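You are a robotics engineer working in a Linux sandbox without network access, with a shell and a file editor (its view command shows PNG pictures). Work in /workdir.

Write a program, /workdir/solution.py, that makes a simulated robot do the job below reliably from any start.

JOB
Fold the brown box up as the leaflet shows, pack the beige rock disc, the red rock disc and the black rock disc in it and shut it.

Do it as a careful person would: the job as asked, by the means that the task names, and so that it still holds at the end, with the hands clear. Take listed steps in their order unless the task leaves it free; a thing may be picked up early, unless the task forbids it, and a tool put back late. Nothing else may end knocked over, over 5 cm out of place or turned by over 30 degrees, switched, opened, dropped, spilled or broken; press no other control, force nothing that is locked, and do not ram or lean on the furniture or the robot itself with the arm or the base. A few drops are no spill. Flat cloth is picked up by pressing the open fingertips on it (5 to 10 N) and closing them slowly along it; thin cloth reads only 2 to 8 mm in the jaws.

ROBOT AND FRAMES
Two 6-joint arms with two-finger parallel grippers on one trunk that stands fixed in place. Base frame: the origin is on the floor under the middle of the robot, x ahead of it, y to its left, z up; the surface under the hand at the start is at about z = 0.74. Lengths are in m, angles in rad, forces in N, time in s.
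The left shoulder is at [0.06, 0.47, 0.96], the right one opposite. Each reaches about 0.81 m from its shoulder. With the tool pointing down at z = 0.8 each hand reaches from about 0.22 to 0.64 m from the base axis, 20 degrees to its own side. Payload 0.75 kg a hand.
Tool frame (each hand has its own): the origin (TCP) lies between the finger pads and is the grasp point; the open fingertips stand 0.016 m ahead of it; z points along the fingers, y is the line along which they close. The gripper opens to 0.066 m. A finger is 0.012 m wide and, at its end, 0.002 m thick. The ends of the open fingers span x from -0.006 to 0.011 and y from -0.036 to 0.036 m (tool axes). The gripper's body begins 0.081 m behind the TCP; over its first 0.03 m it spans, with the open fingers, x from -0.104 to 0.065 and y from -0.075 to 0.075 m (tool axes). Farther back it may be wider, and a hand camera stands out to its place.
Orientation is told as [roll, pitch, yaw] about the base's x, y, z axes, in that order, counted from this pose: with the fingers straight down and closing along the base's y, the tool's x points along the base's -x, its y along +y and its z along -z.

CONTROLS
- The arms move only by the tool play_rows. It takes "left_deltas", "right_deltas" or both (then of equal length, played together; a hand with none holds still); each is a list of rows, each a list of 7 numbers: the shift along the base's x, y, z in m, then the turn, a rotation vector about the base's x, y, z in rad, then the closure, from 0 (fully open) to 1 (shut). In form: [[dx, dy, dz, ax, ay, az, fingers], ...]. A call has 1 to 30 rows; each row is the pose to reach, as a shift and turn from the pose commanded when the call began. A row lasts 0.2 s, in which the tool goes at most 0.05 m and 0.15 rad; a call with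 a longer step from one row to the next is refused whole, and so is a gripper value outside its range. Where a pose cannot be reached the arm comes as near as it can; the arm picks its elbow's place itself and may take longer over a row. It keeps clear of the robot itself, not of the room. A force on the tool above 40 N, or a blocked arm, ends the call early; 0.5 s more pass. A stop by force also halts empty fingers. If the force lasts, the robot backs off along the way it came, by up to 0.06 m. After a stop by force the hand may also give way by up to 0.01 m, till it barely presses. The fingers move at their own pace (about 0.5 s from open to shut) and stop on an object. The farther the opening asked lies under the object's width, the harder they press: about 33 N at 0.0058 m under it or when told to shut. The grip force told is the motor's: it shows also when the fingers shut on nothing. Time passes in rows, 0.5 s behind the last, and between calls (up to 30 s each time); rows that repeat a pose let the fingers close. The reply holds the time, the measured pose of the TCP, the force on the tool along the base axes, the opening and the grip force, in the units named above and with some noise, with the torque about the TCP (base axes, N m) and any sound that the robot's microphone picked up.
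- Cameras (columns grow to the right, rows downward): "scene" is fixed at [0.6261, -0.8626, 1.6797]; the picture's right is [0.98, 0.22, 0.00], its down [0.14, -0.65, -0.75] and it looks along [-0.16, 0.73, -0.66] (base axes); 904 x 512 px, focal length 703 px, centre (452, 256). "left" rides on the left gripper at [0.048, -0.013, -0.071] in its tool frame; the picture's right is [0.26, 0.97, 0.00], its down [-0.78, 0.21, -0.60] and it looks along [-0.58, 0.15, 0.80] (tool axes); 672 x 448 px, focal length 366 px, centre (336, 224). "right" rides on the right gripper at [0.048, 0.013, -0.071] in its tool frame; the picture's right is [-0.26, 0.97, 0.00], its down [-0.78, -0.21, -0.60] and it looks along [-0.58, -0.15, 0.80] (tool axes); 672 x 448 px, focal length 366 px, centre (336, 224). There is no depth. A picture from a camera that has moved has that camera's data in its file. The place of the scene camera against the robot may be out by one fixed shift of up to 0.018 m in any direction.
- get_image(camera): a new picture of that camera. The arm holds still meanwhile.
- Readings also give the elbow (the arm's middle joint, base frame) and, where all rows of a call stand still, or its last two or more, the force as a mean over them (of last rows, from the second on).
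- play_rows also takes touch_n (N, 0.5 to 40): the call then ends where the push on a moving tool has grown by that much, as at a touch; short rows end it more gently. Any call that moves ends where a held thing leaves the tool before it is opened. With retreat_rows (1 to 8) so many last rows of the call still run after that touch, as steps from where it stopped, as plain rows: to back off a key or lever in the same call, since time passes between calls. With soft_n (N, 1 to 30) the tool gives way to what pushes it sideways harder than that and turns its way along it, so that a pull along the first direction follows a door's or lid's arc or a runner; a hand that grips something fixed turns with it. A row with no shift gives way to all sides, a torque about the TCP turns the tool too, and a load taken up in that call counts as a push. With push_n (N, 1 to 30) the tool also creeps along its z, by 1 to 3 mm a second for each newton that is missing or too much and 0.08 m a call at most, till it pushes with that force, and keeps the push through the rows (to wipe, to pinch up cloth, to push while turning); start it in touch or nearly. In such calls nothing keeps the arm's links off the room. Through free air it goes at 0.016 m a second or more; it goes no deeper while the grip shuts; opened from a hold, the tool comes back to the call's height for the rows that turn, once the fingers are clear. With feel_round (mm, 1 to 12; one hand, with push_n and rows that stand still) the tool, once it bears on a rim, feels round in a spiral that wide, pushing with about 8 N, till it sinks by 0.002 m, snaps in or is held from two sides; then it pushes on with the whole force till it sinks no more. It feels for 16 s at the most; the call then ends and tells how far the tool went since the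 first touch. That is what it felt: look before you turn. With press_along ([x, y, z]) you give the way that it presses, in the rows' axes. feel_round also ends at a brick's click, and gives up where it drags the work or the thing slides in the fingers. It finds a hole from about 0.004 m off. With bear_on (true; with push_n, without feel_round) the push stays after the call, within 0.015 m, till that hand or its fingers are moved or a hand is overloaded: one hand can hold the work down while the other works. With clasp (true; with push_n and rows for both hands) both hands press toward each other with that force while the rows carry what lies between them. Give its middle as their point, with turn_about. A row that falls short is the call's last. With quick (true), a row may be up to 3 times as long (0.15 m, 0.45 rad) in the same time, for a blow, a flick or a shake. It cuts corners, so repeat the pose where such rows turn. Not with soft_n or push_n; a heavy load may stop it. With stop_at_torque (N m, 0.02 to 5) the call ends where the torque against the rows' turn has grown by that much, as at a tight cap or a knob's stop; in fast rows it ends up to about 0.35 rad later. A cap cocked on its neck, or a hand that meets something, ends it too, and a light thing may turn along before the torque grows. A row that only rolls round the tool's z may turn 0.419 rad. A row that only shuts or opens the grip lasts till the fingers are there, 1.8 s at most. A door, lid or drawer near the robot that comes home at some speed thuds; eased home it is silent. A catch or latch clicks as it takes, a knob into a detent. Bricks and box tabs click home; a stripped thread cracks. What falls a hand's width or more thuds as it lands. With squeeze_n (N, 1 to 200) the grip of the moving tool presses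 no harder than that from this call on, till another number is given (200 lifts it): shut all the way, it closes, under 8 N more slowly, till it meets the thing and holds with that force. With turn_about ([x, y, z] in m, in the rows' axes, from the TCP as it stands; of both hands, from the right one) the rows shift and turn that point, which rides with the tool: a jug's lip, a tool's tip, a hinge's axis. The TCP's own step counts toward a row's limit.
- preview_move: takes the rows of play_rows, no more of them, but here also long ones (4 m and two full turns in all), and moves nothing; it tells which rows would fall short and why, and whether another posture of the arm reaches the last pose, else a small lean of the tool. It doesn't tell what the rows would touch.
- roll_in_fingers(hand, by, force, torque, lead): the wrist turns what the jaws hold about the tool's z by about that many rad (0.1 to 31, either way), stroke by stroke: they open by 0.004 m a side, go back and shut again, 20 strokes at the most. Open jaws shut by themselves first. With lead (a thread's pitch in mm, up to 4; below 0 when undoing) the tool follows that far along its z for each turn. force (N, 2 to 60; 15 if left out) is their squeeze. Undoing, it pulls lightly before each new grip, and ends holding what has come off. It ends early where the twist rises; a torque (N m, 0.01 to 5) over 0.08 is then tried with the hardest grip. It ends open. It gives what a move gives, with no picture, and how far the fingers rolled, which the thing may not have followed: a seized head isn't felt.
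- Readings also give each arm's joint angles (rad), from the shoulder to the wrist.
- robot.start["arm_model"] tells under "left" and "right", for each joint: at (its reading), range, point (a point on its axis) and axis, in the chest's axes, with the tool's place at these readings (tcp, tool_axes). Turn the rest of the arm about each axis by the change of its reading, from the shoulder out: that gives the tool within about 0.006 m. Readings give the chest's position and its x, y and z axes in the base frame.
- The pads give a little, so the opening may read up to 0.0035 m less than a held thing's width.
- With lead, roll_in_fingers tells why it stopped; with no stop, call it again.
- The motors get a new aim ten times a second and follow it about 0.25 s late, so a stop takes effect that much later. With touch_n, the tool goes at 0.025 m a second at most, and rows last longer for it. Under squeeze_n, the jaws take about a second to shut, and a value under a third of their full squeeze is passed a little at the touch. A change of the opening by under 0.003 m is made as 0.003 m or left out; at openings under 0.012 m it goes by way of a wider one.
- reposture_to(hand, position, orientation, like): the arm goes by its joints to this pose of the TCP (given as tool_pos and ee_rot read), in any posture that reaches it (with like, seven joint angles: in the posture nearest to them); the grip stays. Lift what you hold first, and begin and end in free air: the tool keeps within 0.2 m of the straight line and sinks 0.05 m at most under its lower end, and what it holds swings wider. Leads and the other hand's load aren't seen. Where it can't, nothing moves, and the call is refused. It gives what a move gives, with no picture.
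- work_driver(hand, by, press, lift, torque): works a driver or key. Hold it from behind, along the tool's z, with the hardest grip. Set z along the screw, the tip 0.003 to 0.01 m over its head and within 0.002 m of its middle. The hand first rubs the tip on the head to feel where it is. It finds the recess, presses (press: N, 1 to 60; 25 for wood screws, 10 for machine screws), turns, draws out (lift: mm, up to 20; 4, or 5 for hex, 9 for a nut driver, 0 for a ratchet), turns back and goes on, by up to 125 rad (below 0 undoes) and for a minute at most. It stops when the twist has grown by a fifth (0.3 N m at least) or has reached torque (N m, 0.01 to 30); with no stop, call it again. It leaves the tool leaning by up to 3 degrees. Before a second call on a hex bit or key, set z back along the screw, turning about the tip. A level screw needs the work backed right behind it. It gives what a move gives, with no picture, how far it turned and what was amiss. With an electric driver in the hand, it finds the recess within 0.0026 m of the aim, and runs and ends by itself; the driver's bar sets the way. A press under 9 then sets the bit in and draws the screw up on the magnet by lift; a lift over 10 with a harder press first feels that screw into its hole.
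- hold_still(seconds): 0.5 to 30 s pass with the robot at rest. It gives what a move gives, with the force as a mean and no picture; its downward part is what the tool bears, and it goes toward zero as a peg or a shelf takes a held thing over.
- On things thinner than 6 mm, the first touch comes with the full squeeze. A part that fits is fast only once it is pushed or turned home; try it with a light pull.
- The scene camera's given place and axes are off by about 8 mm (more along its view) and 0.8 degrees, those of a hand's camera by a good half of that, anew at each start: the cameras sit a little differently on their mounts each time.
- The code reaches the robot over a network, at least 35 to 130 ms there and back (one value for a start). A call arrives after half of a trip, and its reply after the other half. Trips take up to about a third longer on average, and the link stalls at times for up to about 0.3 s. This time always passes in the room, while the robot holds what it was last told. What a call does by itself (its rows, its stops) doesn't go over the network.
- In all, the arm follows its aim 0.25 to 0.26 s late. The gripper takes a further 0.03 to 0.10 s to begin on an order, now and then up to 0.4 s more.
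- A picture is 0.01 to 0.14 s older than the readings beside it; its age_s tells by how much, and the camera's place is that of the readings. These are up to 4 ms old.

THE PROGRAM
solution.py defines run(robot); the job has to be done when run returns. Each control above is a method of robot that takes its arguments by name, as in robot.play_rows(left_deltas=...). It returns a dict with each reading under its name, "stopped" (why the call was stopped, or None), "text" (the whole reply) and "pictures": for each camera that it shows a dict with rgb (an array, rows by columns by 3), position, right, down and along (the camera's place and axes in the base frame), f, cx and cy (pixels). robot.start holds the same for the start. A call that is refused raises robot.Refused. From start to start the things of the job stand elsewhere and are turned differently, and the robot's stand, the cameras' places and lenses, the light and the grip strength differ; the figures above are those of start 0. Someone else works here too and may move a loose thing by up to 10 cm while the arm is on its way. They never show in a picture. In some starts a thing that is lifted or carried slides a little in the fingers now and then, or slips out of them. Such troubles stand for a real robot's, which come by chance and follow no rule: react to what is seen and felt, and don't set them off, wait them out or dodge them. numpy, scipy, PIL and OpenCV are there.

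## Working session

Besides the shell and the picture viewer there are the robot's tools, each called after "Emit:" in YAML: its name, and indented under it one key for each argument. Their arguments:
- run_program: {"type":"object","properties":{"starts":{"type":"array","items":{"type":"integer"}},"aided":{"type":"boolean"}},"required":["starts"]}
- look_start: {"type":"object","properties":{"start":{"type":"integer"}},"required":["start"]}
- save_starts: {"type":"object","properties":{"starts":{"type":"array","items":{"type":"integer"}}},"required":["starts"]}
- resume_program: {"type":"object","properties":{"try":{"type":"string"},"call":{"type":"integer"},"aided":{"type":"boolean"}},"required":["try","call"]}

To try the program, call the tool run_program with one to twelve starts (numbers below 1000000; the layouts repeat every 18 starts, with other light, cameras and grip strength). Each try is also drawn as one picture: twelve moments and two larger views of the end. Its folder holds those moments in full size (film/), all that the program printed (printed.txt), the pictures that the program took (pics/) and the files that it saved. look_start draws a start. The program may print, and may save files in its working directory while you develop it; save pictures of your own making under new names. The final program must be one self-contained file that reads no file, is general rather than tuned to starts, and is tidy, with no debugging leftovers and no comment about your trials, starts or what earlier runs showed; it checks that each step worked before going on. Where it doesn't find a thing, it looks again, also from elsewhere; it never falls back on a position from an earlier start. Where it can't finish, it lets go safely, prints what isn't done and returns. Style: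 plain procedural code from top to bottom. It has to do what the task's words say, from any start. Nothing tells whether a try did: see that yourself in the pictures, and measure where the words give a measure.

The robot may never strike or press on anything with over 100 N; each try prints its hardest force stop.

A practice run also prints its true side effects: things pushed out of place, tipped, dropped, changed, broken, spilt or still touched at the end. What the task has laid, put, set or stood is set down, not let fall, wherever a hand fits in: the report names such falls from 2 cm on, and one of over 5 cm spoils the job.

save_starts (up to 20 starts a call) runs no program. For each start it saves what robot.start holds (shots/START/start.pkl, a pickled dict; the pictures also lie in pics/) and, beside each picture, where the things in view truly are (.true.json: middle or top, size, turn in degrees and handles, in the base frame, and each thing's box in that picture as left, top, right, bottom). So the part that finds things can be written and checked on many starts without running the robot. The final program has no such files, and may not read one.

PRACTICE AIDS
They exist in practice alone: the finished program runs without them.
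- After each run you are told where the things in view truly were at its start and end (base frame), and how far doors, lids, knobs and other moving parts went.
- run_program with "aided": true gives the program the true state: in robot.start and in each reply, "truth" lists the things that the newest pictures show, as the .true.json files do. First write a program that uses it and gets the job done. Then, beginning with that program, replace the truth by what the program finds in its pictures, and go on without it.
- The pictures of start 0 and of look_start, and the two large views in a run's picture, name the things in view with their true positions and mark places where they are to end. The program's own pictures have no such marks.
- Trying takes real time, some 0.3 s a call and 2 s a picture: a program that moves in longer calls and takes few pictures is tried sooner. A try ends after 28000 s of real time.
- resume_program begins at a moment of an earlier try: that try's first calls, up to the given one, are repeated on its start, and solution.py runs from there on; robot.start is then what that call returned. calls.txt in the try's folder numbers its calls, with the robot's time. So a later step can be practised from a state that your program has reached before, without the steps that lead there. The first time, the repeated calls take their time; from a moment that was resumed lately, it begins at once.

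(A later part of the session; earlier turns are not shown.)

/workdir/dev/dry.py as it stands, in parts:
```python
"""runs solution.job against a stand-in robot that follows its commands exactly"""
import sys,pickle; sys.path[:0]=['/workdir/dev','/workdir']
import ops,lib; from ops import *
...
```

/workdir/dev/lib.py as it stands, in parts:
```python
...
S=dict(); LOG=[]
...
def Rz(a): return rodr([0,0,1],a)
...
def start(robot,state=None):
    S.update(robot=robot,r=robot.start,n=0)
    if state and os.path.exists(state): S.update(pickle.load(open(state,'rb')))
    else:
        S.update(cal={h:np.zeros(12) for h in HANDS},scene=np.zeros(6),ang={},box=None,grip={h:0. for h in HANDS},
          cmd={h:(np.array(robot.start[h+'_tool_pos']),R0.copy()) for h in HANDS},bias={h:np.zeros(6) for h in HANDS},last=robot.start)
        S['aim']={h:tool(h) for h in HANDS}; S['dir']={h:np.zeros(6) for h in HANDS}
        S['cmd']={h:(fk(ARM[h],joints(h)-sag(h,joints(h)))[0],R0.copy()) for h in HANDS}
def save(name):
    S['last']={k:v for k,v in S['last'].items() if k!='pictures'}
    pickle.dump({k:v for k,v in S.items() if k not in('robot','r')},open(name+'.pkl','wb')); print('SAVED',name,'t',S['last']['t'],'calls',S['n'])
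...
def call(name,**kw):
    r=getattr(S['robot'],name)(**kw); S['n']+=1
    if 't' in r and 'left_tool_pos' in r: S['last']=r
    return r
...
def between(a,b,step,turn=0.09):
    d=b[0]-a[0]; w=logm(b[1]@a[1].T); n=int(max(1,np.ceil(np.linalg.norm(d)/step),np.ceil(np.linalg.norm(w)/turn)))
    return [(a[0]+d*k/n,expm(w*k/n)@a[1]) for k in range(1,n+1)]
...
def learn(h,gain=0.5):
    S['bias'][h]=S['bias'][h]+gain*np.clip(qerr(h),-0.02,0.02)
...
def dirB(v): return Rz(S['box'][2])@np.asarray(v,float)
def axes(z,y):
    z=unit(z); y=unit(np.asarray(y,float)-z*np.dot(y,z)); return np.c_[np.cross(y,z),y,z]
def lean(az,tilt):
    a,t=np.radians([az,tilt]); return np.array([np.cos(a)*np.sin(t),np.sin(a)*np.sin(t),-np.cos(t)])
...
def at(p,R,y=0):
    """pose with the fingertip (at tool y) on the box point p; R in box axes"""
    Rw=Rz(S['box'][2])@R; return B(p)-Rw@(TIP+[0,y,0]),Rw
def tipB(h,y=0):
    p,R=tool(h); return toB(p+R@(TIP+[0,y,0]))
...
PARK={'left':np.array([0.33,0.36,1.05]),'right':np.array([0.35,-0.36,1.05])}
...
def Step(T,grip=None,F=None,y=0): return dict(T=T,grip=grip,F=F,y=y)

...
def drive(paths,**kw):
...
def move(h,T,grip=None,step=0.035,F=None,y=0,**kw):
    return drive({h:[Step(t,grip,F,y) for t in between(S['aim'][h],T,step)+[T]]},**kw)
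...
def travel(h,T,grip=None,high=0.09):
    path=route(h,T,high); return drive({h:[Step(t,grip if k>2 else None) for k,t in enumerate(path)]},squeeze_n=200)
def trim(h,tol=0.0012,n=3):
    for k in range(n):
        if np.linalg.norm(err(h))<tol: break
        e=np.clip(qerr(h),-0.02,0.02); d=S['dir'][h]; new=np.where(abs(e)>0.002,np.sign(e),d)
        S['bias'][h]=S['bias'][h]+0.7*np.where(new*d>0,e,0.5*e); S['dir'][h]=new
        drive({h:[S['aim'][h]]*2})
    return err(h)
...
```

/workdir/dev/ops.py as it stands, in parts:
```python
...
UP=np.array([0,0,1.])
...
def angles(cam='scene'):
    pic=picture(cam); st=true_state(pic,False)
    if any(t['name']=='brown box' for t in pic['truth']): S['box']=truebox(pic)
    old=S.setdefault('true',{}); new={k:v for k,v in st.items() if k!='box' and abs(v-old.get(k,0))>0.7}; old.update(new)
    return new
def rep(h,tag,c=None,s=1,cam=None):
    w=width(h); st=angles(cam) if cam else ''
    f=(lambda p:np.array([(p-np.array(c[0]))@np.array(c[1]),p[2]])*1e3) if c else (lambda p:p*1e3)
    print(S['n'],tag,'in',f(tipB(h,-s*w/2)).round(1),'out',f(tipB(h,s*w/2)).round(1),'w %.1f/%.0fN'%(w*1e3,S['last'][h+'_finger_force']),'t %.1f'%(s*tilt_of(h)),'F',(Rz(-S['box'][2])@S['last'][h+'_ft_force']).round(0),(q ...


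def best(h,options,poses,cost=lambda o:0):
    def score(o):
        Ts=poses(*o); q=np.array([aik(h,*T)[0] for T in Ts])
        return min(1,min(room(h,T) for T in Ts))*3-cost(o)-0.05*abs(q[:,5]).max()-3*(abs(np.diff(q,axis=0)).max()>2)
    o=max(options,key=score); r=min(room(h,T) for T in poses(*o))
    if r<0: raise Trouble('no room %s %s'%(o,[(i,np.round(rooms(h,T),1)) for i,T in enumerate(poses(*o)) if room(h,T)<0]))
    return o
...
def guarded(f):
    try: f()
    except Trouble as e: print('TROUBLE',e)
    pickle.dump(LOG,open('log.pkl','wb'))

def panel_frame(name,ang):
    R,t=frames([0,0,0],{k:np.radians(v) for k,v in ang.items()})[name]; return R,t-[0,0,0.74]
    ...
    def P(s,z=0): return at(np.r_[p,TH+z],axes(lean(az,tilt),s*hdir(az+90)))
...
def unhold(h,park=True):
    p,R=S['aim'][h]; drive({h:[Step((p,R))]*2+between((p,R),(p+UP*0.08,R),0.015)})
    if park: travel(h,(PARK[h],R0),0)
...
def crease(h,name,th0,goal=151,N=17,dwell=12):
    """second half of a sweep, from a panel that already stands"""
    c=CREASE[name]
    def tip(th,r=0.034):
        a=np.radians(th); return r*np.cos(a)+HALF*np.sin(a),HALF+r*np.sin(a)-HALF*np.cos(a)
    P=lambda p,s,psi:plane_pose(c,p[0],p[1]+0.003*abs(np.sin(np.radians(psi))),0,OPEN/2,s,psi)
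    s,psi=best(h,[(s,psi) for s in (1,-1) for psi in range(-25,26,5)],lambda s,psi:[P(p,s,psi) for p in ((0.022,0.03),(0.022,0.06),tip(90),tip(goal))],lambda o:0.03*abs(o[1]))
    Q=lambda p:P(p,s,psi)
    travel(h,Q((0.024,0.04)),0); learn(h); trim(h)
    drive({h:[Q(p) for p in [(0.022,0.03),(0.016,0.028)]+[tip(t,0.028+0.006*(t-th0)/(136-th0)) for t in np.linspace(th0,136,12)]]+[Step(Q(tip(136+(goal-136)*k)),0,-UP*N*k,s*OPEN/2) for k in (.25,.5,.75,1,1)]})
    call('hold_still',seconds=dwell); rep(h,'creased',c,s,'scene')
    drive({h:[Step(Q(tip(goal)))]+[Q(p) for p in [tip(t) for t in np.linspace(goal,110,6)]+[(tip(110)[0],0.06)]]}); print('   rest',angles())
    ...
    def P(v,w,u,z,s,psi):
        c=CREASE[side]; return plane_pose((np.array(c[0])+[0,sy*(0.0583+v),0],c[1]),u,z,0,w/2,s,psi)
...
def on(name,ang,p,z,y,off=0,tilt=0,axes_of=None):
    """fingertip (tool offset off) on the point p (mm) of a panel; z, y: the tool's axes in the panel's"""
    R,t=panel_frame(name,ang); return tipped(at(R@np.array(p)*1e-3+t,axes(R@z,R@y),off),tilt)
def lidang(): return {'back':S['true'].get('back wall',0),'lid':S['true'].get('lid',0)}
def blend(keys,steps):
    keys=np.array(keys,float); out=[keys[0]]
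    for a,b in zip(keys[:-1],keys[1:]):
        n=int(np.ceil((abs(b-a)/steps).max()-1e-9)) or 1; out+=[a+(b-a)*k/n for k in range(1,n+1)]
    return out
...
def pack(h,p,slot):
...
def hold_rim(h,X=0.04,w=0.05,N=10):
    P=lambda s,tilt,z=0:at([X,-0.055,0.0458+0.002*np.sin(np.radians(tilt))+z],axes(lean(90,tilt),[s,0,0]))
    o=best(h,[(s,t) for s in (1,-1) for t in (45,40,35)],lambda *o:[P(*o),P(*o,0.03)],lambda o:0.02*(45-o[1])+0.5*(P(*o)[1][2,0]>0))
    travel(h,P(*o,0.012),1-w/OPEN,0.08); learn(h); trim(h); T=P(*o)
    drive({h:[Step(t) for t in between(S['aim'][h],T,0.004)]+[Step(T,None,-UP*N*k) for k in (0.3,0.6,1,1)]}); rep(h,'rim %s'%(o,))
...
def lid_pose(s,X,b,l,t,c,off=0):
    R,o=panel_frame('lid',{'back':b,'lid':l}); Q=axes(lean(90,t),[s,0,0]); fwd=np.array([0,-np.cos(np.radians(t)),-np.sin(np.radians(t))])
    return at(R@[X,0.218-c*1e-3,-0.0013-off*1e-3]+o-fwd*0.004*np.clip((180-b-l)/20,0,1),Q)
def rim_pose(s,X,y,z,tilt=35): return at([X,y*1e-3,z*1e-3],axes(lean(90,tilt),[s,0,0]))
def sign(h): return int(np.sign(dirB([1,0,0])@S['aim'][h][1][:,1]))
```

```bash
cd /workdir; for r in 069 070 071 072 074; do echo == $r; sed -n 3,12p runs/${r}_start17/solution.py | cut -c1-220; cut -c1-260 runs/${r}_start17/printed.txt | tail -22; done
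```

```text
== 069
def job():
    angles(); slide('right',np.array([0.315,0.108,np.radians(-35)])); let_go('right')
    hold('right',[0.03,0.008],115,31,0.064,20); print(angles(),S['box']); save('held')
    wing('left','right',120,10); b0=S['box'].copy(); wing_tuck('left','right',166,S['true']['right lid wing']); print('moved',(S['box']-b0)*[1e3,1e3,57.3]); save('wings')
    b0=S['box'].copy(); flap('left'); print('moved',(S['box']-b0)*[1e3,1e3,57.3]); save('flap')
def run(robot):
    start(robot,'/workdir/runs/067_start17/wing2.pkl'); guarded(job)
{} slid [-0.0034 -0.0008  0.0302]
320 hold s1 in [56.8 21.1  7.6] out [-1.  -4.8  8.1] w 63.4/0N t 0.5 F [-1. 19. 24.] [ -4.  12.  -6.   2.   1. -24.] 
{'inner wall': 89.9, 'right side': 89.2, 'front wall': 89.2} [ 0.3118  0.1068 -0.5826]
SAVED held t 617.2 calls 321
330 right wing in [ 81.9 120.1 105.4] out [ 83.6 119.2 105.9] w 2.0/24N t 12.9 F [ 8. -0. -3.] [  2.   5.  -9.  -1.   8. -20.] {'right lid wing': 118.3, 'wall top': 89.2, 'back wall': 41.3, 'lid': 19.6, 'lid flap': -16.1}
   rest {'back wall': 42.1, 'right lid wing': 59.8, 'lid flap': -4.8, 'lid': 18.9}
339 right wing tuck s-1 psi0 w10.3 in [ 70.9 121.6 104.2] out [ 70.9 130.5  99.2] w 10.2/2N t -29.1 F [10.  0. -2.] [-4.  1.  4. -7.  7. -4.] {'right lid wing': 164.4, 'inner wall': 88.9, 'wall top': 90.2, 'lid': 20.3}
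   rest {'back wall': 39.1, 'right lid wing': 86.0, 'lid': 21.2}
moved [-0.8    -0.6     0.2917]
SAVED wings t 655.8 calls 341
346 flap s-1 in [ -8.8 203.3  17.3] out [ -8.8 204.8  18.5] w 2.0/23N t 39.4 F [-5.  1.  3.] [ 2.  7. -1. -3.  9.  1.] {'lid flap': 128.6, 'lid': 0.1, 'back wall': -0.0}
348 over in [ -8.5 176.7  14.2] out [ -9.  207.8  14.3] w 31.1/2N t 0.2 F [-3.  4.  8.] [25.  3.  1.  1.  2.  6.] {'lid flap': 133.3}
350 creased in [ -9.2 171.6   5.9] out [ -9.1 202.6   6.1] w 31.0/2N t 0.4 F [ 3.  4. 20.] [17.  1. -3. 10.  6.  7.] {'lid flap': 172.0}
   rest {'back wall': 16.8, 'lid flap': 91.0, 'lid': 13.8}
moved [-0.4    -0.6    -0.0033]
SAVED flap t 680.3 calls 353
== 070
def job():
    angles(); unhold('right',False); travel('left',(PARK['left'],R0),0,0.15)
    for p,slot in zip([(0.495,-0.156),(0.552,-0.099),(0.608,-0.043)],[(-0.048,0.022),(0.048,0.022),(0,0.012)]): pack('right',np.array(p),slot)
    travel('right',(PARK['right'],R0),0); print(angles()); save('packed')
    grip_front('right',0.06); shut('left')
def run(robot):
    start(robot,'/workdir/runs/069_start17/flap.pkl'); guarded(job)
(20, 1, 100) w 0.0404 [-0.0022 -0.0003 -0.0016]
w 0.0404 [-0.0064 -0.0016 -0.0024]
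[-0.0027 -0.0003 -0.0023] [-2.5, -10.2, 4.2]
(15, 1, 90) w 0.0404 [0.001  0.0007 0.0004]
w 0.0404 [-0.0028  0.0009 -0.0002]
[-0.0012  0.0025  0.0002] [2.2, 5.8, 7.9]
(35, 1, 90) w 0.0406 [-0.0002  0.0029  0.0018]
w 0.0406 [-0.0055  0.0016 -0.0014]
[-0.0013  0.0048  0.0017] [-1.7, -4.6, 4.9]
{}
SAVED packed t 733.1 calls 376
380 gripped up [ 58.8 -53.1  22. ] low [ 58.8 -61.7  22. ] w 8.6/24N t 0.1 F [-1. -9.  4.] {'inner wall': 90.2}
384 (80, 13.8, -22, 0) up [-18.8  65.9 137.6] low [-18.8  10.6 160.3] w 59.8/0N t -22.3 F [-3.  2. -2.] {'lid': 31.6, 'back wall': 66.9}
386 (90, 35, 0, 0) up [-12.8  46.6 127.3] low [-13.2 -15.2 125.9] w 61.8/7N t 1.3 F [-12.  16.  15.] {'lid': 38.5, 'right lid wing': 79.5, 'back wall': 70.9}
SAVED half t 759.4 calls 388
390 (90, 45, 0, 0) up [-13.9  22.7 109.6] low [-30.6 -34.7 109.3] w 59.8/1N t 0.3 F [-3.  5.  2.] {'lid': 37.7, 'wall top': 89.3, 'right lid wing': 81.5, 'back wall': 86.3}
392 (88, 60, 0, 0) up [-14.2   8.   99.7] low [-18.9 -52.   99.9] w 60.2/2N t -0.2 F [-2.  5. 12.] {'lid': 44.1, 'right lid wing': 79.8, 'back wall': 90.7, 'left back ear': 90.7}
394 (84, 73, 0, 0) up [-13.3   7.4  99.6] low [-16.5 -53.5 100.7] w 61.0/4N t -1.1 F [-4.  9. 23.] {'right lid wing': 77.8, 'left back ear': 95.4}
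396 (84, 82, 0, 0) up [-13.7   7.3  99. ] low [-17.9 -53.6 101.1] w 61.1/5N t -1.9 F [-6. 17. 32.] {'right lid wing': 76.5, 'left back ear': 100.1}
  >> stopped in row 4 (left hand): the force on the tool passed its limit at 40 N (the readings are from after the stop); the commanded pose is now the measured one []
TROUBLE stopped
== 071
def job():
    angles()
    for side in ('right','left'): wing_tuck('left',side,171,S['true'][side+' lid wing'],12)
    flap('left',179); save('flap')
    angles(); unhold('right',False); travel('left',(PARK['left'],R0),0,0.15)
    for p,slot in zip([(0.495,-0.156),(0.552,-0.099),(0.608,-0.043)],[(-0.048,0.022),(0.048,0.022),(0,0.012)]): pack('right',np.array(p),slot)
    print(angles()); save('packed')
    hold_rim('right'); shut('left')
def run(robot):
    start(robot,'/workdir/runs/069_start17/wings.pkl'); guarded(job)
      [-0.1  0.   0. ]
SAVED half t 790.5 calls 407
409 (90, 43, -15, 18, 0) in [ 11.1   7.8 112. ] out [-38.6   7.6 111.8] w 49.7/0N t -0.2 F [-5.  3.  1.] [14. -0. -7.  2.  7. 11.] {'lid': 40.8, 'back wall': 90.6, 'left back ear': 90.0}
      [-0.1  0.   0. ]
411 (90, 56, -10, 16, 0) in [11.7 -6.1 97.8] out [-38.   -6.4  97.6] w 49.7/0N t -0.2 F [-5.  2.  3.] [17.  2. -8.  5.  6. 10.] {'lid': 53.6}
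      [-0.1  0.   0. ]
415 (89, 70, -10, 16, 0) in [ 12.3 -17.8  78.4] out [-37.1 -17.7  78.1] w 49.4/0N t -0.3 F [-0.  1.  4.] [ 9. -2. -2.  7.  8. -3.] {'lid': 67.6}
      [-0.8 -1.2  0.7]
417 (88, 80, -10, 16, 0) in [ 10.1 -22.   63.4] out [-39.6 -22.   63.7] w 49.7/0N t 0.4 F [-2.  2.  4.] [12. -2. -4.  3. -1. -3.] {'lid': 77.5}
      [-0.8 -1.2  0.7]
419 (90, 86, -10, 16, 0) in [ 11.  -24.4  50.9] out [-38.6 -24.5  51. ] w 49.6/0N t 0.1 F [-3.  3.  4.] [16. -0. -5.  6.  1. -1.] {'lid': 86.0}
      [-0.8 -2.   0.6]
421 (90, 90, -10, 16, 0) in [ 11.7 -26.4  45.1] out [-37.7 -26.9  45.1] w 49.4/0N t -0.0 F [0. 2. 3.] [16.  0. -4.  4.  3. -2.] {'lid': 90.3}
      [-0.7 -1.8  0.4]
423 (90, 90, -10, 16, 0) in [  9.8 -26.6  41.1] out [-40.  -26.8  41.4] w 49.8/1N t 0.3 F [1. 1. 4.] [14. -7. -7.  4.  6.  2.] {'lid': 92.8}
      [-0.7 -1.8  0.4]
425 (90, 90, -10, 16, 0) in [  9.6 -27.4  40.3] out [-40.4 -27.4  40.5] w 50.0/1N t 0.3 F [ 5. -1.  9.] [12. -9. -7.  4.  8.  4.] {}
      [-0.7 -1.8  0.4]
427 (90, 90, -10, 16, 0) in [  9.5 -27.1  39.7] out [-40.5 -27.1  39.8] w 50.0/1N t 0.1 F [ 6. -1. 16.] [10. -9. -9. 11. 12. -3.] {}
      [-0.7 -1.8  0.4]
{'lid': 53.0, 'left back ear': 89.0, 'back wall': 51.2}
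{}
== 072
def job():
    angles(); hold_rim('right'); shut('left')
def run(robot):
    start(robot,'/workdir/runs/070_start17/packed.pkl'); guarded(job)
380 rim (-1, 35) in [ 66.6 -55.5  48.1] out [ 17.3 -56.5  47.3] w 49.4/0N t -0.9 F [-1.  2. 12.] [  4.   4.  -3. -13.  -3.  42.] 
384 (80, 27.8, -30, 27, 0) in [ 10.8  50.  125.1] out [-38.8  49.6 124.7] w 49.6/0N t -0.4 F [ 1.  1. -2.] [ 6.  3. -3. -4.  6.  6.] {'lid': 34.2, 'back wall': 74.9}
      [-0.1 -0.5 -0.1]
386 (90, 32, -20, 22, 0) in [ 11.6  21.5 123.1] out [-38.1  21.5 122.6] w 49.7/1N t -0.6 F [-5.  2.  2.] [ 5.  5. -1.  5.  5.  3.] {'back wall': 87.4}
      [-0.3 -0.6 -0. ]
SAVED half t 753.3 calls 386
388 (90, 43, -15, 18, 0) in [ 11.3   6.6 115.1] out [-38.3   6.4 114.9] w 49.6/0N t -0.2 F [-2.  3.  2.] [11.  3. -1.  1. -1.  8.] {'lid': 40.0, 'back wall': 90.6, 'left back ear': 90.0}
      [-0.3 -0.6 -0. ]
390 (90, 56, -10, 18, 0) in [11.7 -9.3 99.2] out [-38.   -9.5  99.1] w 49.7/1N t -0.2 F [-6.  4.  3.] [ 7.  1.  2.  2. -0.  2.] {'lid': 54.1}
      [-0.3 -0.6 -0. ]
394 (82, 75, -10, 26, 0) in [ 8.5 -9.4 78.9] out [-41.2  -8.5  78.7] w 49.7/0N t -0.3 F [ 1. -0.  4.] [-8.  2. -3.  4.  5. -4.] {'lid': 65.1, 'lid flap': 89.4, 'right lid wing': 86.8}
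      [-0.8 -1.8  0.7]
396 (82, 86, -10, 26, 0) in [  9.5 -11.1  69.6] out [-40.7 -10.7  69.3] w 50.2/2N t -0.4 F [-7.  6. 20.] [ 3. 17. -3.  4. -8. -1.] {'lid': 71.4, 'left lid wing': 87.2}
      [-0.7 -2.5  0.5]
398 (90, 86, -10, 20, 0) in [ 10.  -10.7  70.6] out [-40.6 -10.5  68.9] w 50.6/3N t -1.8 F [-11.  10.  28.] [ 22.  35.   8.   4. -10.   1.] {'lid flap': 87.4}
      [  1.9 -16.7   1.2]
400 (90, 90, -10, 18, 0) in [  9.8 -10.2  70.6] out [-40.8 -10.3  68.5] w 50.6/3N t -2.4 F [-11.  11.  34.] [ 24.  47.  12.   5. -15.  -4.] {'lid flap': 85.6}
      [  2.4 -21.7   1.1]
  >> stopped in row 2 (left hand): the force on the tool passed its limit at 40 N (the readings are from after the stop); the commanded pose is now the measured one []
TROUBLE stopped
== 074
def job():
    angles(); b0=S['box'].copy(); sl,sr=sign('left'),sign('right')
    L=lambda *k:lid_pose(sl,-0.015,*k); Rr=lambda y,z:rim_pose(sr,0.04,y,z,34)
    def say(tag):
        rep('left',tag,cam='scene'); print('     right',(tipB('right')*1e3).round(1),((S['box']-b0)*[1e3,1e3,57.3]).round(1)); S['box']=b0.copy()
    drive({'left':[L(*k) for k in blend([(90,32,-20,22),(90,43,-22,20),(90,56,-25,22)],3)]}); say('56')
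    drive({'right':[S['aim']['right']]*2+[Rr(-60,53),Rr(-70,54),Rr(-72,54)]})
    drive({'left':[Step(L(*k),None,-UP*3) for k in blend([(90,56,-25,22),(90,73,-25,25),(90,73,-25,25)],3)]}); say('73')
    for y in (-58,-52,-46):
        drive({'right':[Rr(y+3,54),Rr(y,54),Rr(y,54)],'left':[Step(L(90,74,-25,25),None,dirB([0,-2,-4]))]}); say('push %d'%y)
389 56 in [11.3 -9.5 96.1] out [-38.1  -9.6  95.9] w 49.4/0N t -0.3 F [0. 1. 3.] [ 0.  1.  3.  3.  1. -3.] {'lid': 54.9, 'back wall': 90.6, 'left back ear': 90.1}
     right [ 42.2 -55.8  47.4] [0. 0. 0.]
392 73 in [  9.7 -19.9  72.5] out [-40.  -19.4  72.4] w 49.7/0N t -0.2 F [-3.  3. 12.] [ 2.  5.  0. -2. -6.  8.] {'lid': 71.3, 'right lid wing': 86.9}
     right [ 42.5 -72.   55.3] [0.4 0.4 0.3]
394 push -58 in [  9.5 -19.7  72.2] out [-40.2 -19.2  72. ] w 49.7/1N t -0.2 F [-1.  7. 16.] [ 4.  8. -2. -2. -6.  8.] {}
     right [ 41.1 -57.3  57.6] [0.4 0.2 0.3]
396 push -52 in [ 10.3 -19.2  72.1] out [-39.4 -18.8  71.9] w 49.7/0N t -0.2 F [-2.  6. 16.] [ 6.  8. -2. -2. -4.  4.] {'lid flap': 94.8, 'front wall': 90.6}
     right [ 38.4 -56.   53.3] [0.6 0.6 0.6]
398 push -46 in [  9.9 -21.   68.4] out [-39.8 -20.4  68.3] w 49.7/1N t -0.1 F [2. 1. 4.] [ 2.  1. -4. -2.  5.  1.] {'lid': 74.9, 'lid flap': 117.4, 'front wall': 89.3}
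     right [ 38.9 -49.5  55.6] [0.8 1.6 0.9]
400 81 in [  6.4 -29.8  57.7] out [-43.3 -28.4  57.7] w 49.7/0N t -0.0 F [1. 1. 3.] [-8. -1. -5. -5.  4.  6.] {'lid': 85.4, 'lid flap': 92.8, 'back wall': 88.6, 'right back ear': 89.4}
     right [ 38.  -51.4  54.3] [1.6 1.8 1.2]
402 off in [  5.6 -29.8  56.4] out [-44.1 -28.3  56.6] w 49.8/1N t 0.2 F [1. 2. 3.] [-8. -3. -7. -7.  5.  7.] {}
     right [  37.7 -101.6   87. ] [1.6 1.8 1.2]
404 90 in [  5.9 -29.5  43.6] out [-43.5 -28.1  43.8] w 49.4/0N t 0.2 F [-1.  0.  3.] [-3. -1. -6.  4.  2.  2.] {'lid': 92.7, 'lid flap': 90.7, 'back wall': 90.0}
     right [  37.9 -102.9   87.5] [1.6 1.8 1.2]
406 pressed in [  6.1 -29.1  42.5] out [-43.4 -27.7  42.6] w 49.6/0N t 0.1 F [-2. -0. 12.] [-4. -3. -6.  8.  6. -1.] {'lid': 93.4}
     right [  37.9 -102.9   87.5] [1.6 1.8 1.2]
{'lid': 52.4, 'right lid wing': 86.1, 'left back ear': 88.9, 'back wall': 50.7, 'right back ear': 88.5}
{}
```

```bash
cd /workdir; cat >> dev/ops.py <<'EOF'
def flap_roll(h,goal=130,r=18,psi=15,work=(8,3)):
    a=lidang(); a=(a['back'],a['lid']); rest=0.55*(goal-14)
    W=lambda s,b,li,f,r=r:on('flap',{'back':b,'lid':li,'flap':f},[-10,218+r,0],[np.tan(np.radians(psi)),-1,0],[0,0,s])
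    roll=blend([(*a,0),(*work,60),(*work,goal),(*work,goal)],5); back=blend([(*work,goal),(24,20,rest),(24,20,rest)],6)
    (s,)=best(h,[(1,),(-1,)],lambda s:[W(s,*a,0,r+45)]+[W(s,*k) for k in roll+back]+[W(s,*back[-1],r+50)])
    travel(h,W(s,*a,0,r+45),0.4,0.2); learn(h); move(h,W(s,*roll[0]),step=0.012); trim(h); drive({h:[Step(W(s,*roll[0]),1)]*4},squeeze_n=25)
    drive({h:[W(s,*k) for k in roll]}); rep(h,'flap s%d'%s,cam='scene')
    drive({h:[W(s,*k) for k in back]+[Step(W(s,*back[-1]),0.6)]*3+[W(s,*back[-1],r+u) for u in (10,25,50)]}); print('   rest',angles())
def shut1(h,X=-0.015,w=0.05):
    a=lidang(); a=(a['back'],a['lid']); P=lambda s,*k:lid_pose(s,X,*k); b0=S['box'].copy()
    way=[(*a,-40,30,12),(a[0]+15,a[1]+12,-40,30,3),(80,a[1]+10,-30,27,0),(90,34,-22,22,0),(90,43,-22,20,0),(90,56,-25,22,0)]
    (s,)=best(h,[(1,),(-1,)],lambda s:[P(s,*k) for k in blend(way,6)],lambda o:0.5*(dirB([0,1,0])@P(*o,*way[-1])[1][:,0]>0))
    T=P(s,*way[0]); travel(h,(T[0]+dirB([0,0.04,0.02]),T[1]),1-w/OPEN,0.15); learn(h); move(h,T,step=0.012)
    drive({h:[P(s,*k) for k in blend(way+way[-1:],3)]}); rep(h,'56',cam='scene'); S['box']=b0
def flap_pose(s,X,b,l,f,r,off,tilt):
    R,o=panel_frame('flap',{'back':b,'lid':l,'flap':f}); t=np.radians(tilt)
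    return at(R@[X,0.218+r*1e-3,-0.0013-off*1e-3]+o-np.array([0,np.cos(t),np.sin(t)])*0.002,axes(lean(90,tilt),[s,0,0]))
EOF
cat > solution.py <<'EOF'
import sys; sys.path.insert(0,'/workdir/dev')
from ops import *
def job():
    angles(); flap_roll('left'); save('flap')
    unhold('right',False); travel('left',(PARK['left'],R0),0,0.15)
    for p,slot in zip([(0.495,-0.156),(0.552,-0.099),(0.608,-0.043)],[(-0.048,0.022),(0.048,0.022),(0,0.012)]): pack('right',np.array(p),slot)
    print(angles()); hold_rim('right'); save('packed'); shut1('left'); save('half')
    b0=S['box'].copy(); sl,sr=sign('left'),sign('right'); f0=S['true']['lid flap']
    L=lambda *k:lid_pose(sl,-0.015,*k); Rr=lambda y,z:rim_pose(sr,0.04,y,z,34); Q=lambda l,f,off=0,r=23:flap_pose(sr,0.04,90,l,f,r,off,34)
    def say(tag):
        rep('left',tag,cam='scene'); print('     right',(tipB('right')*1e3).round(1),(Rz(-b0[2])@S['last']['right_ft_force']).round(0),((S['box']-b0)*[1e3,1e3,57.3]).round(1)); S['box']=b0.copy()
    drive({'right':[S['aim']['right']]*2+[Rr(-60,53),Rr(-72,56),Rr(-80,65),Rr(-80,75)]})
    drive({'left':[Step(L(*k),None,-UP*2) for k in blend([(90,56,-25,22),(90,67,-25,28),(90,67,-25,28)],3)]}); say('67')
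    drive({'right':[Q(66,f0,o) for o in (8,4,1,0)]}); say('touch')
    for l,f in ((68,f0+15),(69,95),(70,108),(74,108)):
        drive({'right':[Step(Q(l,f),None,dirB([0,4,0]))]*3,'left':[Step(L(90,l,-25,28),None,dirB([0,-1,-2]))]}); say('push %d %d'%(l,f))
    drive({'left':[Step(L(*k),None,dirB([0,-2,-4])) for k in blend([(90,74,-25,28),(90,81,-25,28),(90,81,-25,28)],3)]}); say('81')
    drive({'right':[Rr(-55,55),Rr(-65,56),Rr(-80,62),Rr(-100,85)]}); say('off')
    drive({'left':[Step(L(*k),None,-UP*4) for k in blend([(90,81,-25,28),(90,90,-25,28),(90,90,-25,28)],3)]}); say('90')
    drive({'left':[Step(L(90,90,-25,28),None,-UP*12)]*4}); say('pressed')
    h='left'; p,R=S['aim'][h]; drive({h:[Step((p,R))]*2+between((p,R),(p+UP*0.08,R),0.012)}); print(angles()); call('hold_still',seconds=10); print(angles())
def run(robot):
    start(robot,'/workdir/runs/069_start17/wings.pkl'); guarded(job)
EOF
python3 dev/dry.py "{'back wall':22,'lid':22,'lid flap':65}" 346 | grep -v '>> None' | cut -c1-200
```

```text
   low room 344 {'left': array([10.2,  6. ,  9.6,  5. ,  0. ])}
345 flap s-1 in [-10.  185.2  20.1] out [-10.  217.8  60.4] w 51.8/0N t 51.0 F [ 0.  0. 20.] [0. 0. 0. 0. 0. 0.] 
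   rest 
SAVE flap 15.5
(20, 1, 100) w 0.0634 [0. 0. 0.]
w 0.0634 [0. 0. 0.]
[0. 0. 0.] [0, 0, 20]
(20, 1, 90) w 0.0634 [0. 0. 0.]
w 0.0634 [0. 0. 0.]
[0. 0. 0.] [0, 0, 20]
(35, 1, 90) w 0.0634 [0. 0. 0.]
w 0.0634 [0. 0. 0.]
[0. 0. 0.] [0, 0, 20]

368 rim (-1, 35) in [ 71.7 -55.   46.9] out [  8.3 -55.   46.9] w 63.4/0N t 0.0 F [ 0.  0. 20.] [0. 0. 0. 0. 0. 0.] 
SAVE packed 63.49999999999998
372 56 in [10.9 -9.8 94.9] out [-40.9  -9.8  94.9] w 51.8/0N t 0.0 F [ 0.  0. 20.] [0. 0. 0. 0. 0. 0.] 
SAVE half 76.29999999999997
374 67 in [ 10.9 -12.9  77.3] out [-40.9 -12.9  77.3] w 51.8/0N t -0.0 F [ 0.  0. 20.] [0. 0. 0. 0. 0. 0.] 
     right [ 40. -80.  75.] [ 0.  0. 20.] [0. 0. 0.]
375 touch in [ 10.9 -12.9  77.3] out [-40.9 -12.9  77.3] w 51.8/0N t -0.0 F [ 0.  0. 20.] [0. 0. 0. 0. 0. 0.] 
     right [ 40.  -61.9  75.4] [ 0.  0. 20.] [0. 0. 0.]
376 push 68 80 in [ 10.9 -13.5  76. ] out [-40.9 -13.5  76. ] w 51.8/0N t 0.0 F [ 0.  0. 20.] [0. 0. 0. 0. 0. 0.] 
     right [ 40.  -58.5  67. ] [ 0.  0. 20.] [0. 0. 0.]
377 push 69 95 in [ 10.9 -14.   74.6] out [-40.9 -14.   74.6] w 51.8/0N t 0.0 F [ 0.  0. 20.] [0. 0. 0. 0. 0. 0.] 
     right [ 40.  -53.5  62.2] [ 0.  0. 20.] [0. 0. 0.]
378 push 70 108 in [ 10.9 -14.6  73.2] out [-40.9 -14.6  73.2] w 51.8/0N t -0.0 F [ 0.  0. 20.] [0. 0. 0. 0. 0. 0.] 
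     right [ 40.  -48.7  59.2] [ 0.  0. 20.] [0. 0. 0.]
379 push 74 108 in [ 10.9 -17.2  67.9] out [-40.9 -17.2  67.9] w 51.8/0N t -0.0 F [ 0.  0. 20.] [0. 0. 0. 0. 0. 0.] 
     right [ 40.  -49.6  51.6] [ 0.  0. 20.] [0. 0. 0.]
380 81 in [ 10.9 -20.9  58.4] out [-40.9 -20.9  58.4] w 51.8/0N t 0.0 F [ 0.  0. 20.] [0. 0. 0. 0. 0. 0.] 
     right [ 40.  -49.6  51.6] [ 0.  0. 20.] [0. 0. 0.]
381 off in [ 10.9 -20.9  58.4] out [-40.9 -20.9  58.4] w 51.8/0N t 0.0 F [ 0.  0. 20.] [0. 0. 0. 0. 0. 0.] 
     right [  40. -100.   85.] [ 0.  0. 20.] [0. 0. 0.]
382 90 in [ 10.9 -23.8  45.8] out [-40.9 -23.8  45.8] w 51.8/0N t -0.0 F [ 0.  0. 20.] [0. 0. 0. 0. 0. 0.] 
     right [  40. -100.   85.] [ 0.  0. 20.] [0. 0. 0.]
383 pressed in [ 10.9 -23.8  45.8] out [-40.9 -23.8  45.8] w 51.8/0N t -0.0 F [ 0.  0. 20.] [0. 0. 0. 0. 0. 0.] 
     right [  40. -100.   85.] [ 0.  0. 20.] [0. 0. 0.]
```

Emit:
resume_program:
  try: "069_start17"
  call: 341
  aided: true

```text
start 17: the program ran to its end; ended at 757 s after 54 calls; force stops 1, the hardest at 40 N; side effects: disc box lid is still touched; disc box flap is still touched; picture: runs/075_start17/film.png
truly, at the start (base frame, m): brown box middle [0.323, 0.096, 0.741], turned -53.0 degrees; rock disc middle [0.495, -0.156, 0.753], turned -60.0 degrees; brown box inside top [0.325, 0.097, 0.743], turned -53.0 degrees; rock disc middle [0.552, -0.099, 0.753], turned -45.0 degrees; rock disc middle [0.608, -0.043, 0.753], turned -30.0 degrees; brown box back wall middle [0.39, 0.147, 0.741], turned to -0.0 degrees (shut 90.0, open 0.0); brown box front wall middle [0.257, 0.046, 0.741], turned to -0.0 degrees (shut 90.0, open 0.0); brown box right side middle [0.395, 0.002, 0.741], turned to 0.0 degrees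 (shut 90.0, open 0.0); brown box wall top middle [0.237, 0.031, 0.741], turned to -0.0 degrees (shut 90.0, open 0.0); brown box right front ear middle [0.327, -0.049, 0.741], turned to -0.0 degrees (shut 90.0, open 0.0); brown box right back ear middle [0.461, 0.053, 0.741], turned to 0.0 degrees (shut 90.0, open 0.0); brown box left side middle [0.252, 0.19, 0.741], turned to 0.0 degrees (shut 90.0, open 0.0); brown box inner wall middle [0.218, 0.016, 0.741], turned to 0.0 degrees (shut 90.0, open 0.0); brown box lid middle [0.452, 0.194, 0.741], turned to -0.0 degrees (shut 90.0, open 0.0); brown box left back ear middle [0.318, 0.24, 0.741], turned to 0.0 degrees (shut 90.0, open 0.0); brown box left front ear middle [0.184, 0.138, 0.741], turned to -0.0 degrees (shut 90.0, open 0.0)
truly, at the end (base frame, m): brown box middle [0.312, 0.109, 0.741], turned -32.0 degrees; rock disc middle [0.366, 0.101, 0.752], turned -24.0 degrees; rock disc middle [0.319, 0.122, 0.752], turned -6.0 degrees; brown box lid middle [0.318, 0.119, 0.801], turned to 78.2 degrees (shut 90.0, open 0.0); brown box lid flap middle [0.285, 0.066, 0.802], turned to 76.7 degrees (shut 90.0, open 0.0); brown box wall top middle [0.281, 0.06, 0.785], turned to 90.3 degrees (shut 90.0, open 0.0); brown box front wall middle [0.279, 0.057, 0.763], turned to 89.3 degrees (shut 90.0, open 0.0); brown box inner wall middle [0.283, 0.063, 0.763], turned to 88.8 degrees (shut 90.0, open 0.0); brown box right lid wing middle [0.393, 0.064, 0.786], turned to 87.0 degrees (shut 90.0, open 0.0); brown box back wall middle [0.346, 0.163, 0.763], turned to 85.0 degrees (shut 90.0, open 0.0); brown box right side middle [0.394, 0.058, 0.763], turned to 89.1 degrees (shut 90.0, open 0.0); brown box right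 back ear middle [0.405, 0.121, 0.763], turned to 89.1 degrees (shut 90.0, open 0.0); disc tray middle [0.552, -0.099, 0.744], turned -45.0 degrees
truly, parts that move: brown box back wall turns from 90 (shut) to 0 (open) degrees: -0 at the start, -0 to 90.6 on the way, 85 at the end; brown box front wall turns from 90 (shut) to 0 (open) degrees: -0 at the start, -0 to 89.3 on the way, 89.3 at the end; brown box right side turns from 90 (shut) to 0 (open) degrees: 0 at the start, 0 to 89.1 on the way, 89.1 at the end; brown box wall top turns from 90 (shut) to 0 (open) degrees: -0 at the start, -0 to 90.3 on the way, 90.3 at the end; brown box right front ear turns from 90 (shut) to 0 (open) degrees: -0 at the start, -0 to -0 on the way, -0 at the end; brown box right back ear turns from 90 (shut) to 0 (open) degrees: 0 at the start, 0 to 90.4 on the way, 89.1 at the end; brown box left side turns from 90 (shut) to 0 (open) degrees: 0 at the start, 0 to 89.5 on the way, 89.5 at the end; brown box inner wall turns from 90 (shut) to 0 (open) degrees: 0 at the start, 0 to 88.9 on the way, 88.8 at the end
348 flap s-1 in [ -8.7 200.1  39. ] out [ -8.7 201.4  40.6] w 2.0/23N t 50.8 F [-4.  1.  3.] [-1.  0.  1.  1.  4. -2.] {'lid flap': 125.8, 'lid': 13.8, 'back wall': -0.0}
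   rest {'lid flap': 62.3, 'back wall': 17.9, 'lid': 21.7}
SAVED flap t 674.8 calls 350
(20, 1, 100) w 0.0404 [-0.0003 -0.0003 -0.0007]
w 0.0404 [-0.007   0.0045  0.0015]
[-0.0008  0.0001 -0.0004] [-0.1, -0.9, 0.9]
(15, 1, 90) w 0.0404 [-0.0005 -0.0023 -0.002 ]
w 0.0404 [-0.003   0.0011  0.0009]
[-0.0022 -0.0001 -0.0023] [-4.7, -10.4, 3.0]
(35, 1, 90) w 0.0404 [ 0.0001 -0.0003 -0.0008]
w 0.0403 [-0.0028  0.0002 -0.0041]
[0.0003 0.0041 0.0046] [-2.1, -6.3, 5.5]
{}
376 rim (-1, 35) in [ 63.4 -55.6  47.4] out [ 14.2 -56.5  46.7] w 49.2/0N t -0.8 F [-3.  6. 13.] [-4.  2. -6. 27.  3. -8.] 
SAVED packed t 731.0 calls 376
381 56 in [11.5 -9.8 95.3] out [-38.7 -10.   95.1] w 50.2/0N t -0.3 F [0. 0. 3.] [ 0. -1.  1. -6.  6.  1.] {'lid': 55.3, 'back wall': 90.6, 'left back ear': 90.0}
SAVED half t 744.6 calls 381
384 67 in [  9.5 -14.   76. ] out [-40.5 -13.5  75.9] w 50.0/0N t -0.0 F [ 1. -1.  5.] [-1. -6.  2. -7. -1. 15.] {'lid': 67.2, 'lid flap': 61.3, 'right lid wing': 86.8}
     right [ 37.4 -79.   77.3] [-1.  4. -3.] [-0.1 -0.7  0. ]
386 touch in [  9.6 -14.   76. ] out [-40.6 -13.5  75.9] w 50.2/0N t -0.0 F [1. 0. 4.] [-1. -6.  2. -7. -1. 15.] {}
     right [ 37.5 -63.1  76.2] [ 0. -6.  1.] [-0.1 -0.7  0. ]
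388 push 68 77 in [  9.8 -14.6  73.7] out [-40.4 -14.2  73.8] w 50.2/0N t 0.1 F [-1.  2.  3.] [-2. -8.  2. -5.  1.  5.] {'lid': 69.2, 'lid flap': 66.9}
     right [ 38.7 -56.4  72.2] [ 2. -7.  2.] [ 0.  -0.4  0.4]
390 push 69 95 in [ 10.3 -14.5  72.2] out [-39.7 -14.2  72.4] w 50.0/0N t 0.2 F [-0.  2.  2.] [ 2. -7.  3. -2.  1. -1.] {'lid': 76.8, 'lid flap': 76.6, 'left lid wing': 87.2, 'back wall': 84.9, 'left back ear': 89.2, 'right back ear': 89.1}
     right [ 39.1 -51.8  66.6] [  2. -10.   3.] [0.5 0.6 0.5]
392 push 70 108 in [ 10.6 -16.9  70.9] out [-39.3 -16.4  71.1] w 49.9/0N t 0.3 F [-0.  4.  4.] [ 5. -6.  1. -2.  1. -2.] {'lid': 78.0, 'lid flap': 77.6}
     right [ 38.6 -53.1  63.3] [  2. -12.   4.] [2.2 3.7 1. ]
394 push 74 108 in [ 10.8 -16.9  70.3] out [-38.4 -16.6  70.4] w 49.2/0N t 0.2 F [-7.  8. 16.] [13.  5.  1.  2. -9. -3.] {}
     right [ 39.4 -51.8  63.2] [  1. -16.  14.] [2.7 3.9 1. ]
  >> stopped in row 5 (left hand): the force on the tool passed its limit at 40 N (the readings are from after the stop); the commanded pose is now the measured one []
TROUBLE stopped
```

```bash
cd /workdir; cat >> dev/ops.py <<'EOF'
def hook(s,X,b,l,D,beta,off=0,w=0.062):
    """front fingertip on the lid D mm from its hinge, hand leaning back by beta"""
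    R,o=panel_frame('lid',{'back':b,'lid':l}); t=np.radians(beta); u=np.array([0,-np.cos(t),np.sin(t)])
    return at(R@[X,0.1047+D*1e-3,-0.0013-off*1e-3]+o,axes(lean(90,-beta),s*u),s*(w/2+0.002))
def hook_end(l,delta=10,w=62):
    """rear pad on the box's back corner"""
    g=np.degrees(np.arctan2(delta,w+2)); return (90,l,np.hypot(delta,w+2)-1.3,90-l+g)
EOF
cat > solution.py <<'EOF'
import sys; sys.path.insert(0,'/workdir/dev')
from ops import *
def job():
    angles(); b0=S['box'].copy(); sr=sign('right'); f0=S['true']['lid flap']; a=lidang(); a=(a['back'],a['lid']); h='left'; X=-0.02
    way=[(*a,88,40,12),(a[0]+15,a[1]+10,88,40,3),(80,a[1]+10,85,42,0),(90,34,75,45,0),(90,46,68,45,0),(*hook_end(58),0)]
    (s,)=best(h,[(1,),(-1,)],lambda s:[hook(s,X,*k) for k in blend(way+[(*hook_end(90),0)],6)])
    Rr=lambda y,z:rim_pose(sr,0.04,y,z,34); Q=lambda l,f,off=0,r=25:flap_pose(sr,0.04,90,l,f,r,off,34); L=lambda l:hook(s,X,*hook_end(l))
    def say(tag):
        rep('left',tag,s=s,cam='scene'); print('     right',(tipB('right')*1e3).round(1),(Rz(-b0[2])@S['last']['right_ft_force']).round(0),((S['box']-b0)*[1e3,1e3,57.3]).round(1)); S['box']=b0.copy()
    T=hook(s,X,*way[0]); travel(h,(T[0]+dirB([0,0.03,0.02]),T[1]),1-0.062/OPEN,0.15); learn(h); move(h,T,step=0.012)
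    drive({h:[hook(s,X,*k) for k in blend(way+way[-1:],3)]}); say('58 s%d'%s); save('half')
    drive({'right':[S['aim']['right']]*2+[Rr(-60,53),Rr(-72,58),Rr(-78,70),Rr(-76,85)]+[Q(58,f0,o) for o in (8,4,1,0)]}); say('touch')
    for f1,f2 in ((f0,85),(85,110)):
        drive({'right':[Step(Q(58,f,0,25-3*(f-f0)/48),None,dirB([0,5,0])) for f in [*np.linspace(f1,f2,6),f2]],'left':[Step(L(58),None,dirB([0,-4,-1]))]}); say('push %d'%f2)
    ls=[*np.linspace(58,75,8),75]
    drive({'right':[Step(Q(l,110,0,21),None,dirB([0,5,0])) for l in ls],'left':[Step(L(l),None,dirB([0,-4,-3])) for l in ls]}); say('75')
    drive({'left':[Step(L(l),None,dirB([0,-3,-5])) for l in (77,79,81,81)]}); say('81')
    drive({'right':[Rr(-55,55),Rr(-65,56),Rr(-80,62),Rr(-100,85)]}); say('off')
    drive({'left':[Step(L(l),None,-UP*6) for l in (83,85,87,90,90)]}); say('90')
    drive({'left':[Step(L(90),None,-UP*12,s*0.033)]*4}); say('pressed')
    p,R=S['aim'][h]; drive({h:[Step((p,R))]*2+between((p,R),(p+UP*0.08+dirB([0,0.01,0]),R),0.012)}); print(angles()); call('hold_still',seconds=10); print(angles())
def run(robot):
    start(robot,'/workdir/runs/075_start17/packed.pkl'); guarded(job)
EOF
python3 dev/dry.py | grep -v '>> None' | cut -c1-200
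```

```text
380 58 s-1 in [-20.   58.3  36. ] out [-20.    8.4  79.2] w 66.0/0N t 40.9 F [ 0.  0. 20.] [0. 0. 0. 0. 0. 0.] 
     right [ 40.  -55.   46.9] [ 0.  0. 20.] [0. 0. 0.]
SAVE half 12.8
381 touch in [-20.   58.3  36. ] out [-20.    8.4  79.2] w 66.0/0N t 40.9 F [ 0.  0. 20.] [0. 0. 0. 0. 0. 0.] 
     right [ 40.  -58.5  91.9] [ 0.  0. 20.] [0. 0. 0.]
382 push 85 in [-20.   58.3  36. ] out [-20.    8.4  79.2] w 66.0/0N t 40.9 F [ 0.  0. 20.] [0. 0. 0. 0. 0. 0.] 
     right [ 40.  -51.5  85.4] [ 0.  0. 20.] [0. 0. 0.]
383 push 110 in [-20.   58.3  36. ] out [-20.    8.4  79.2] w 66.0/0N t 40.9 F [ 0.  0. 20.] [0. 0. 0. 0. 0. 0.] 
     right [ 40.  -42.1  82.2] [ 0.  0. 20.] [0. 0. 0.]
384 75 in [-20.   60.9  35.5] out [-20.    0.5  62.2] w 66.0/0N t 23.9 F [ 0.  0. 20.] [0. 0. 0. 0. 0. 0.] 
     right [ 40.  -49.1  51.7] [ 0.  0. 20.] [0. 0. 0.]
385 81 in [-20.   61.8  35.5] out [-20.   -1.   55.7] w 66.0/0N t 17.9 F [ 0.  0. 20.] [0. 0. 0. 0. 0. 0.] 
     right [ 40.  -49.1  51.7] [ 0.  0. 20.] [0. 0. 0.]
386 off in [-20.   61.8  35.5] out [-20.   -1.   55.7] w 66.0/0N t 17.9 F [ 0.  0. 20.] [0. 0. 0. 0. 0. 0.] 
     right [  40. -100.   85.] [ 0.  0. 20.] [0. 0. 0.]
387 90 in [-20.   63.2  35.6] out [-20.   -2.   45.8] w 66.0/0N t 8.9 F [ 0.  0. 20.] [0. 0. 0. 0. 0. 0.] 
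     right [  40. -100.   85.] [ 0.  0. 20.] [0. 0. 0.]
388 pressed in [-20.   63.2  35.6] out [-20.   -2.   45.8] w 66.0/0N t 8.9 F [ 0.  0. 20.] [0. 0. 0. 0. 0. 0.] 
     right [  40. -100.   85.] [ 0.  0. 20.] [0. 0. 0.]
```

```bash
cd /workdir; cat >> dev/ops.py <<'EOF'
def hook_end(l,z=35,w=62):
    """rear fingertip on the back wall, z mm over the table"""
    a=np.radians(90-l); d=np.array([-np.cos(a),np.sin(a)]); o=np.array([61.5+1.3*np.sin(a)-62.8,44.5+1.3*np.cos(a)-z])
    D=-o@d+np.sqrt((o@d)**2-o@o+(w+2)**2); v=o+D*d
    return (90,l,D,np.degrees(np.arctan2(v[1],-v[0])))
EOF
python3 dev/dry.py | grep -v '>> None' | cut -c1-200 | head -8
```

```text
380 58 s-1 in [-20.   64.3  33.7] out [-20.   13.6  76. ] w 66.0/0N t 39.8 F [ 0.  0. 20.] [0. 0. 0. 0. 0. 0.] 
     right [ 40.  -55.   46.9] [ 0.  0. 20.] [0. 0. 0.]
SAVE half 12.8
381 touch in [-20.   64.3  33.7] out [-20.   13.6  76. ] w 66.0/0N t 39.8 F [ 0.  0. 20.] [0. 0. 0. 0. 0. 0.] 
     right [ 40.  -58.5  91.9] [ 0.  0. 20.] [0. 0. 0.]
382 push 85 in [-20.   64.3  33.7] out [-20.   13.6  76. ] w 66.0/0N t 39.8 F [ 0.  0. 20.] [0. 0. 0. 0. 0. 0.] 
     right [ 40.  -51.5  85.4] [ 0.  0. 20.] [0. 0. 0.]
383 push 110 in [-20.   64.3  33.7] out [-20.   13.6  76. ] w 66.0/0N t 39.8 F [ 0.  0. 20.] [0. 0. 0. 0. 0. 0.] 
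```

Emit:
resume_program:
  try: "075_start17"
  call: 376
  aided: true

```text
start 17: the program ran to its end; ended at 744 s after 5 calls; force stops 1, the hardest at 47 N; side effects: disc box front is still touched; disc box roll is still touched; disc box lid is still touched; picture: runs/076_start17/film.png
truly, at the start (base frame, m): brown box middle [0.323, 0.096, 0.741], turned -53.0 degrees; rock disc middle [0.495, -0.156, 0.753], turned -60.0 degrees; brown box inside top [0.325, 0.097, 0.743], turned -53.0 degrees; rock disc middle [0.552, -0.099, 0.753], turned -45.0 degrees; rock disc middle [0.608, -0.043, 0.753], turned -30.0 degrees; brown box back wall middle [0.39, 0.147, 0.741], turned to -0.0 degrees (shut 90.0, open 0.0); brown box front wall middle [0.257, 0.046, 0.741], turned to -0.0 degrees (shut 90.0, open 0.0); brown box right side middle [0.395, 0.002, 0.741], turned to 0.0 degrees (shut 90.0, open 0.0); brown box wall top middle [0.237, 0.031, 0.741], turned to -0.0 degrees (shut 90.0, open 0.0); brown box right front ear middle [0.327, -0.049, 0.741], turned to -0.0 degrees (shut 90.0, open 0.0); brown box right back ear middle [0.461, 0.053, 0.741], turned to 0.0 degrees (shut 90.0, open 0.0); brown box left side middle [0.252, 0.19, 0.741], turned to 0.0 degrees (shut 90.0, open 0.0); brown box inner wall middle [0.218, 0.016, 0.741], turned to 0.0 degrees (shut 90.0, open 0.0); brown box lid middle [0.452, 0.194, 0.741], turned to -0.0 degrees (shut 90.0, open 0.0); brown box left back ear middle [0.318, 0.24, 0.741], turned to 0.0 degrees (shut 90.0, open 0.0); brown box left front ear middle [0.184, 0.138, 0.741], turned to -0.0 degrees (shut 90.0, open 0.0)
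truly, at the end (base frame, m): brown box middle [0.309, 0.105, 0.741], turned -33.0 degrees; rock disc middle [0.278, 0.151, 0.752], turned -31.0 degrees; brown box inside top [0.31, 0.107, 0.743], turned -33.0 degrees; rock disc middle [0.366, 0.095, 0.752], turned -24.0 degrees; rock disc middle [0.316, 0.116, 0.752], turned -10.0 degrees; brown box lid middle [0.325, 0.13, 0.822], turned to 60.2 degrees (shut 90.0, open 0.0); brown box wall top middle [0.277, 0.057, 0.785], turned to 90.3 degrees (shut 90.0, open 0.0); brown box front wall middle [0.275, 0.054, 0.763], turned to 89.6 degrees (shut 90.0, open 0.0); brown box inner wall middle [0.279, 0.06, 0.763], turned to 88.8 degrees (shut 90.0, open 0.0); brown box back wall middle [0.345, 0.161, 0.763], turned to 76.8 degrees (shut 90.0, open 0.0); brown box lid flap middle [0.294, 0.082, 0.855], turned to 62.3 degrees (shut 90.0, open 0.0); brown box left back ear middle [0.281, 0.194, 0.763], turned to 89.1 degrees (shut 90.0, open 0.0); brown box right side middle [0.39, 0.052, 0.763], turned to 89.2 degrees (shut 90.0, open 0.0); brown box right lid wing middle [0.396, 0.069, 0.812], turned to 85.9 degrees (shut 90.0, open 0.0); brown box right back ear middle [0.401, 0.114, 0.763], turned to 90.9 degrees (shut 90.0, open 0.0); brown box left side middle [0.228, 0.158, 0.763], turned to 89.5 degrees (shut 90.0, open 0.0)
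truly, parts that move: brown box back wall turns from 90 (shut) to 0 (open) degrees: -0 at the start, -0 to 76.8 on the way, 76.8 at the end; brown box front wall turns from 90 (shut) to 0 (open) degrees: -0 at the start, -0 to 89.6 on the way, 89.6 at the end; brown box right side turns from 90 (shut) to 0 (open) degrees: 0 at the start, 0 to 89.2 on the way, 89.2 at the end; brown box wall top turns from 90 (shut) to 0 (open) degrees: -0 at the start, -0 to 90.3 on the way, 90.3 at the end; brown box right front ear turns from 90 (shut) to 0 (open) degrees: -0 at the start, -0 to -0 on the way, -0 at the end; brown box right back ear turns from 90 (shut) to 0 (open) degrees: 0 at the start, 0 to 91.5 on the way, 90.9 at the end; brown box left side turns from 90 (shut) to 0 (open) degrees: 0 at the start, 0 to 89.5 on the way, 89.5 at the end; brown box inner wall turns from 90 (shut) to 0 (open) degrees: 0 at the start, 0 to 88.9 on the way, 88.8 at the end
  >> stopped in row 5 (left hand): the force on the tool passed its limit at 47 N (the readings are from after the stop); the commanded pose is now the measured one []
TROUBLE stopped
```

```bash
cd /workdir; tail -6 runs/076_start17/calls.txt | cut -c1-200; ls runs/076_start17/film
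```

```text
376 731.0 s play_rows
377 731.0 s get_image
378 734.5 s play_rows
379 736.1 s play_rows
380 742.8 s play_rows
381 744.3 s play_rows
00_656s.png
01_656s.png
02_691s.png
03_691s.png
04_691s.png
05_728s.png
06_728s.png
07_731s.png
08_731s.png
09_731s.png
10_744s.png
11_744s.png
```

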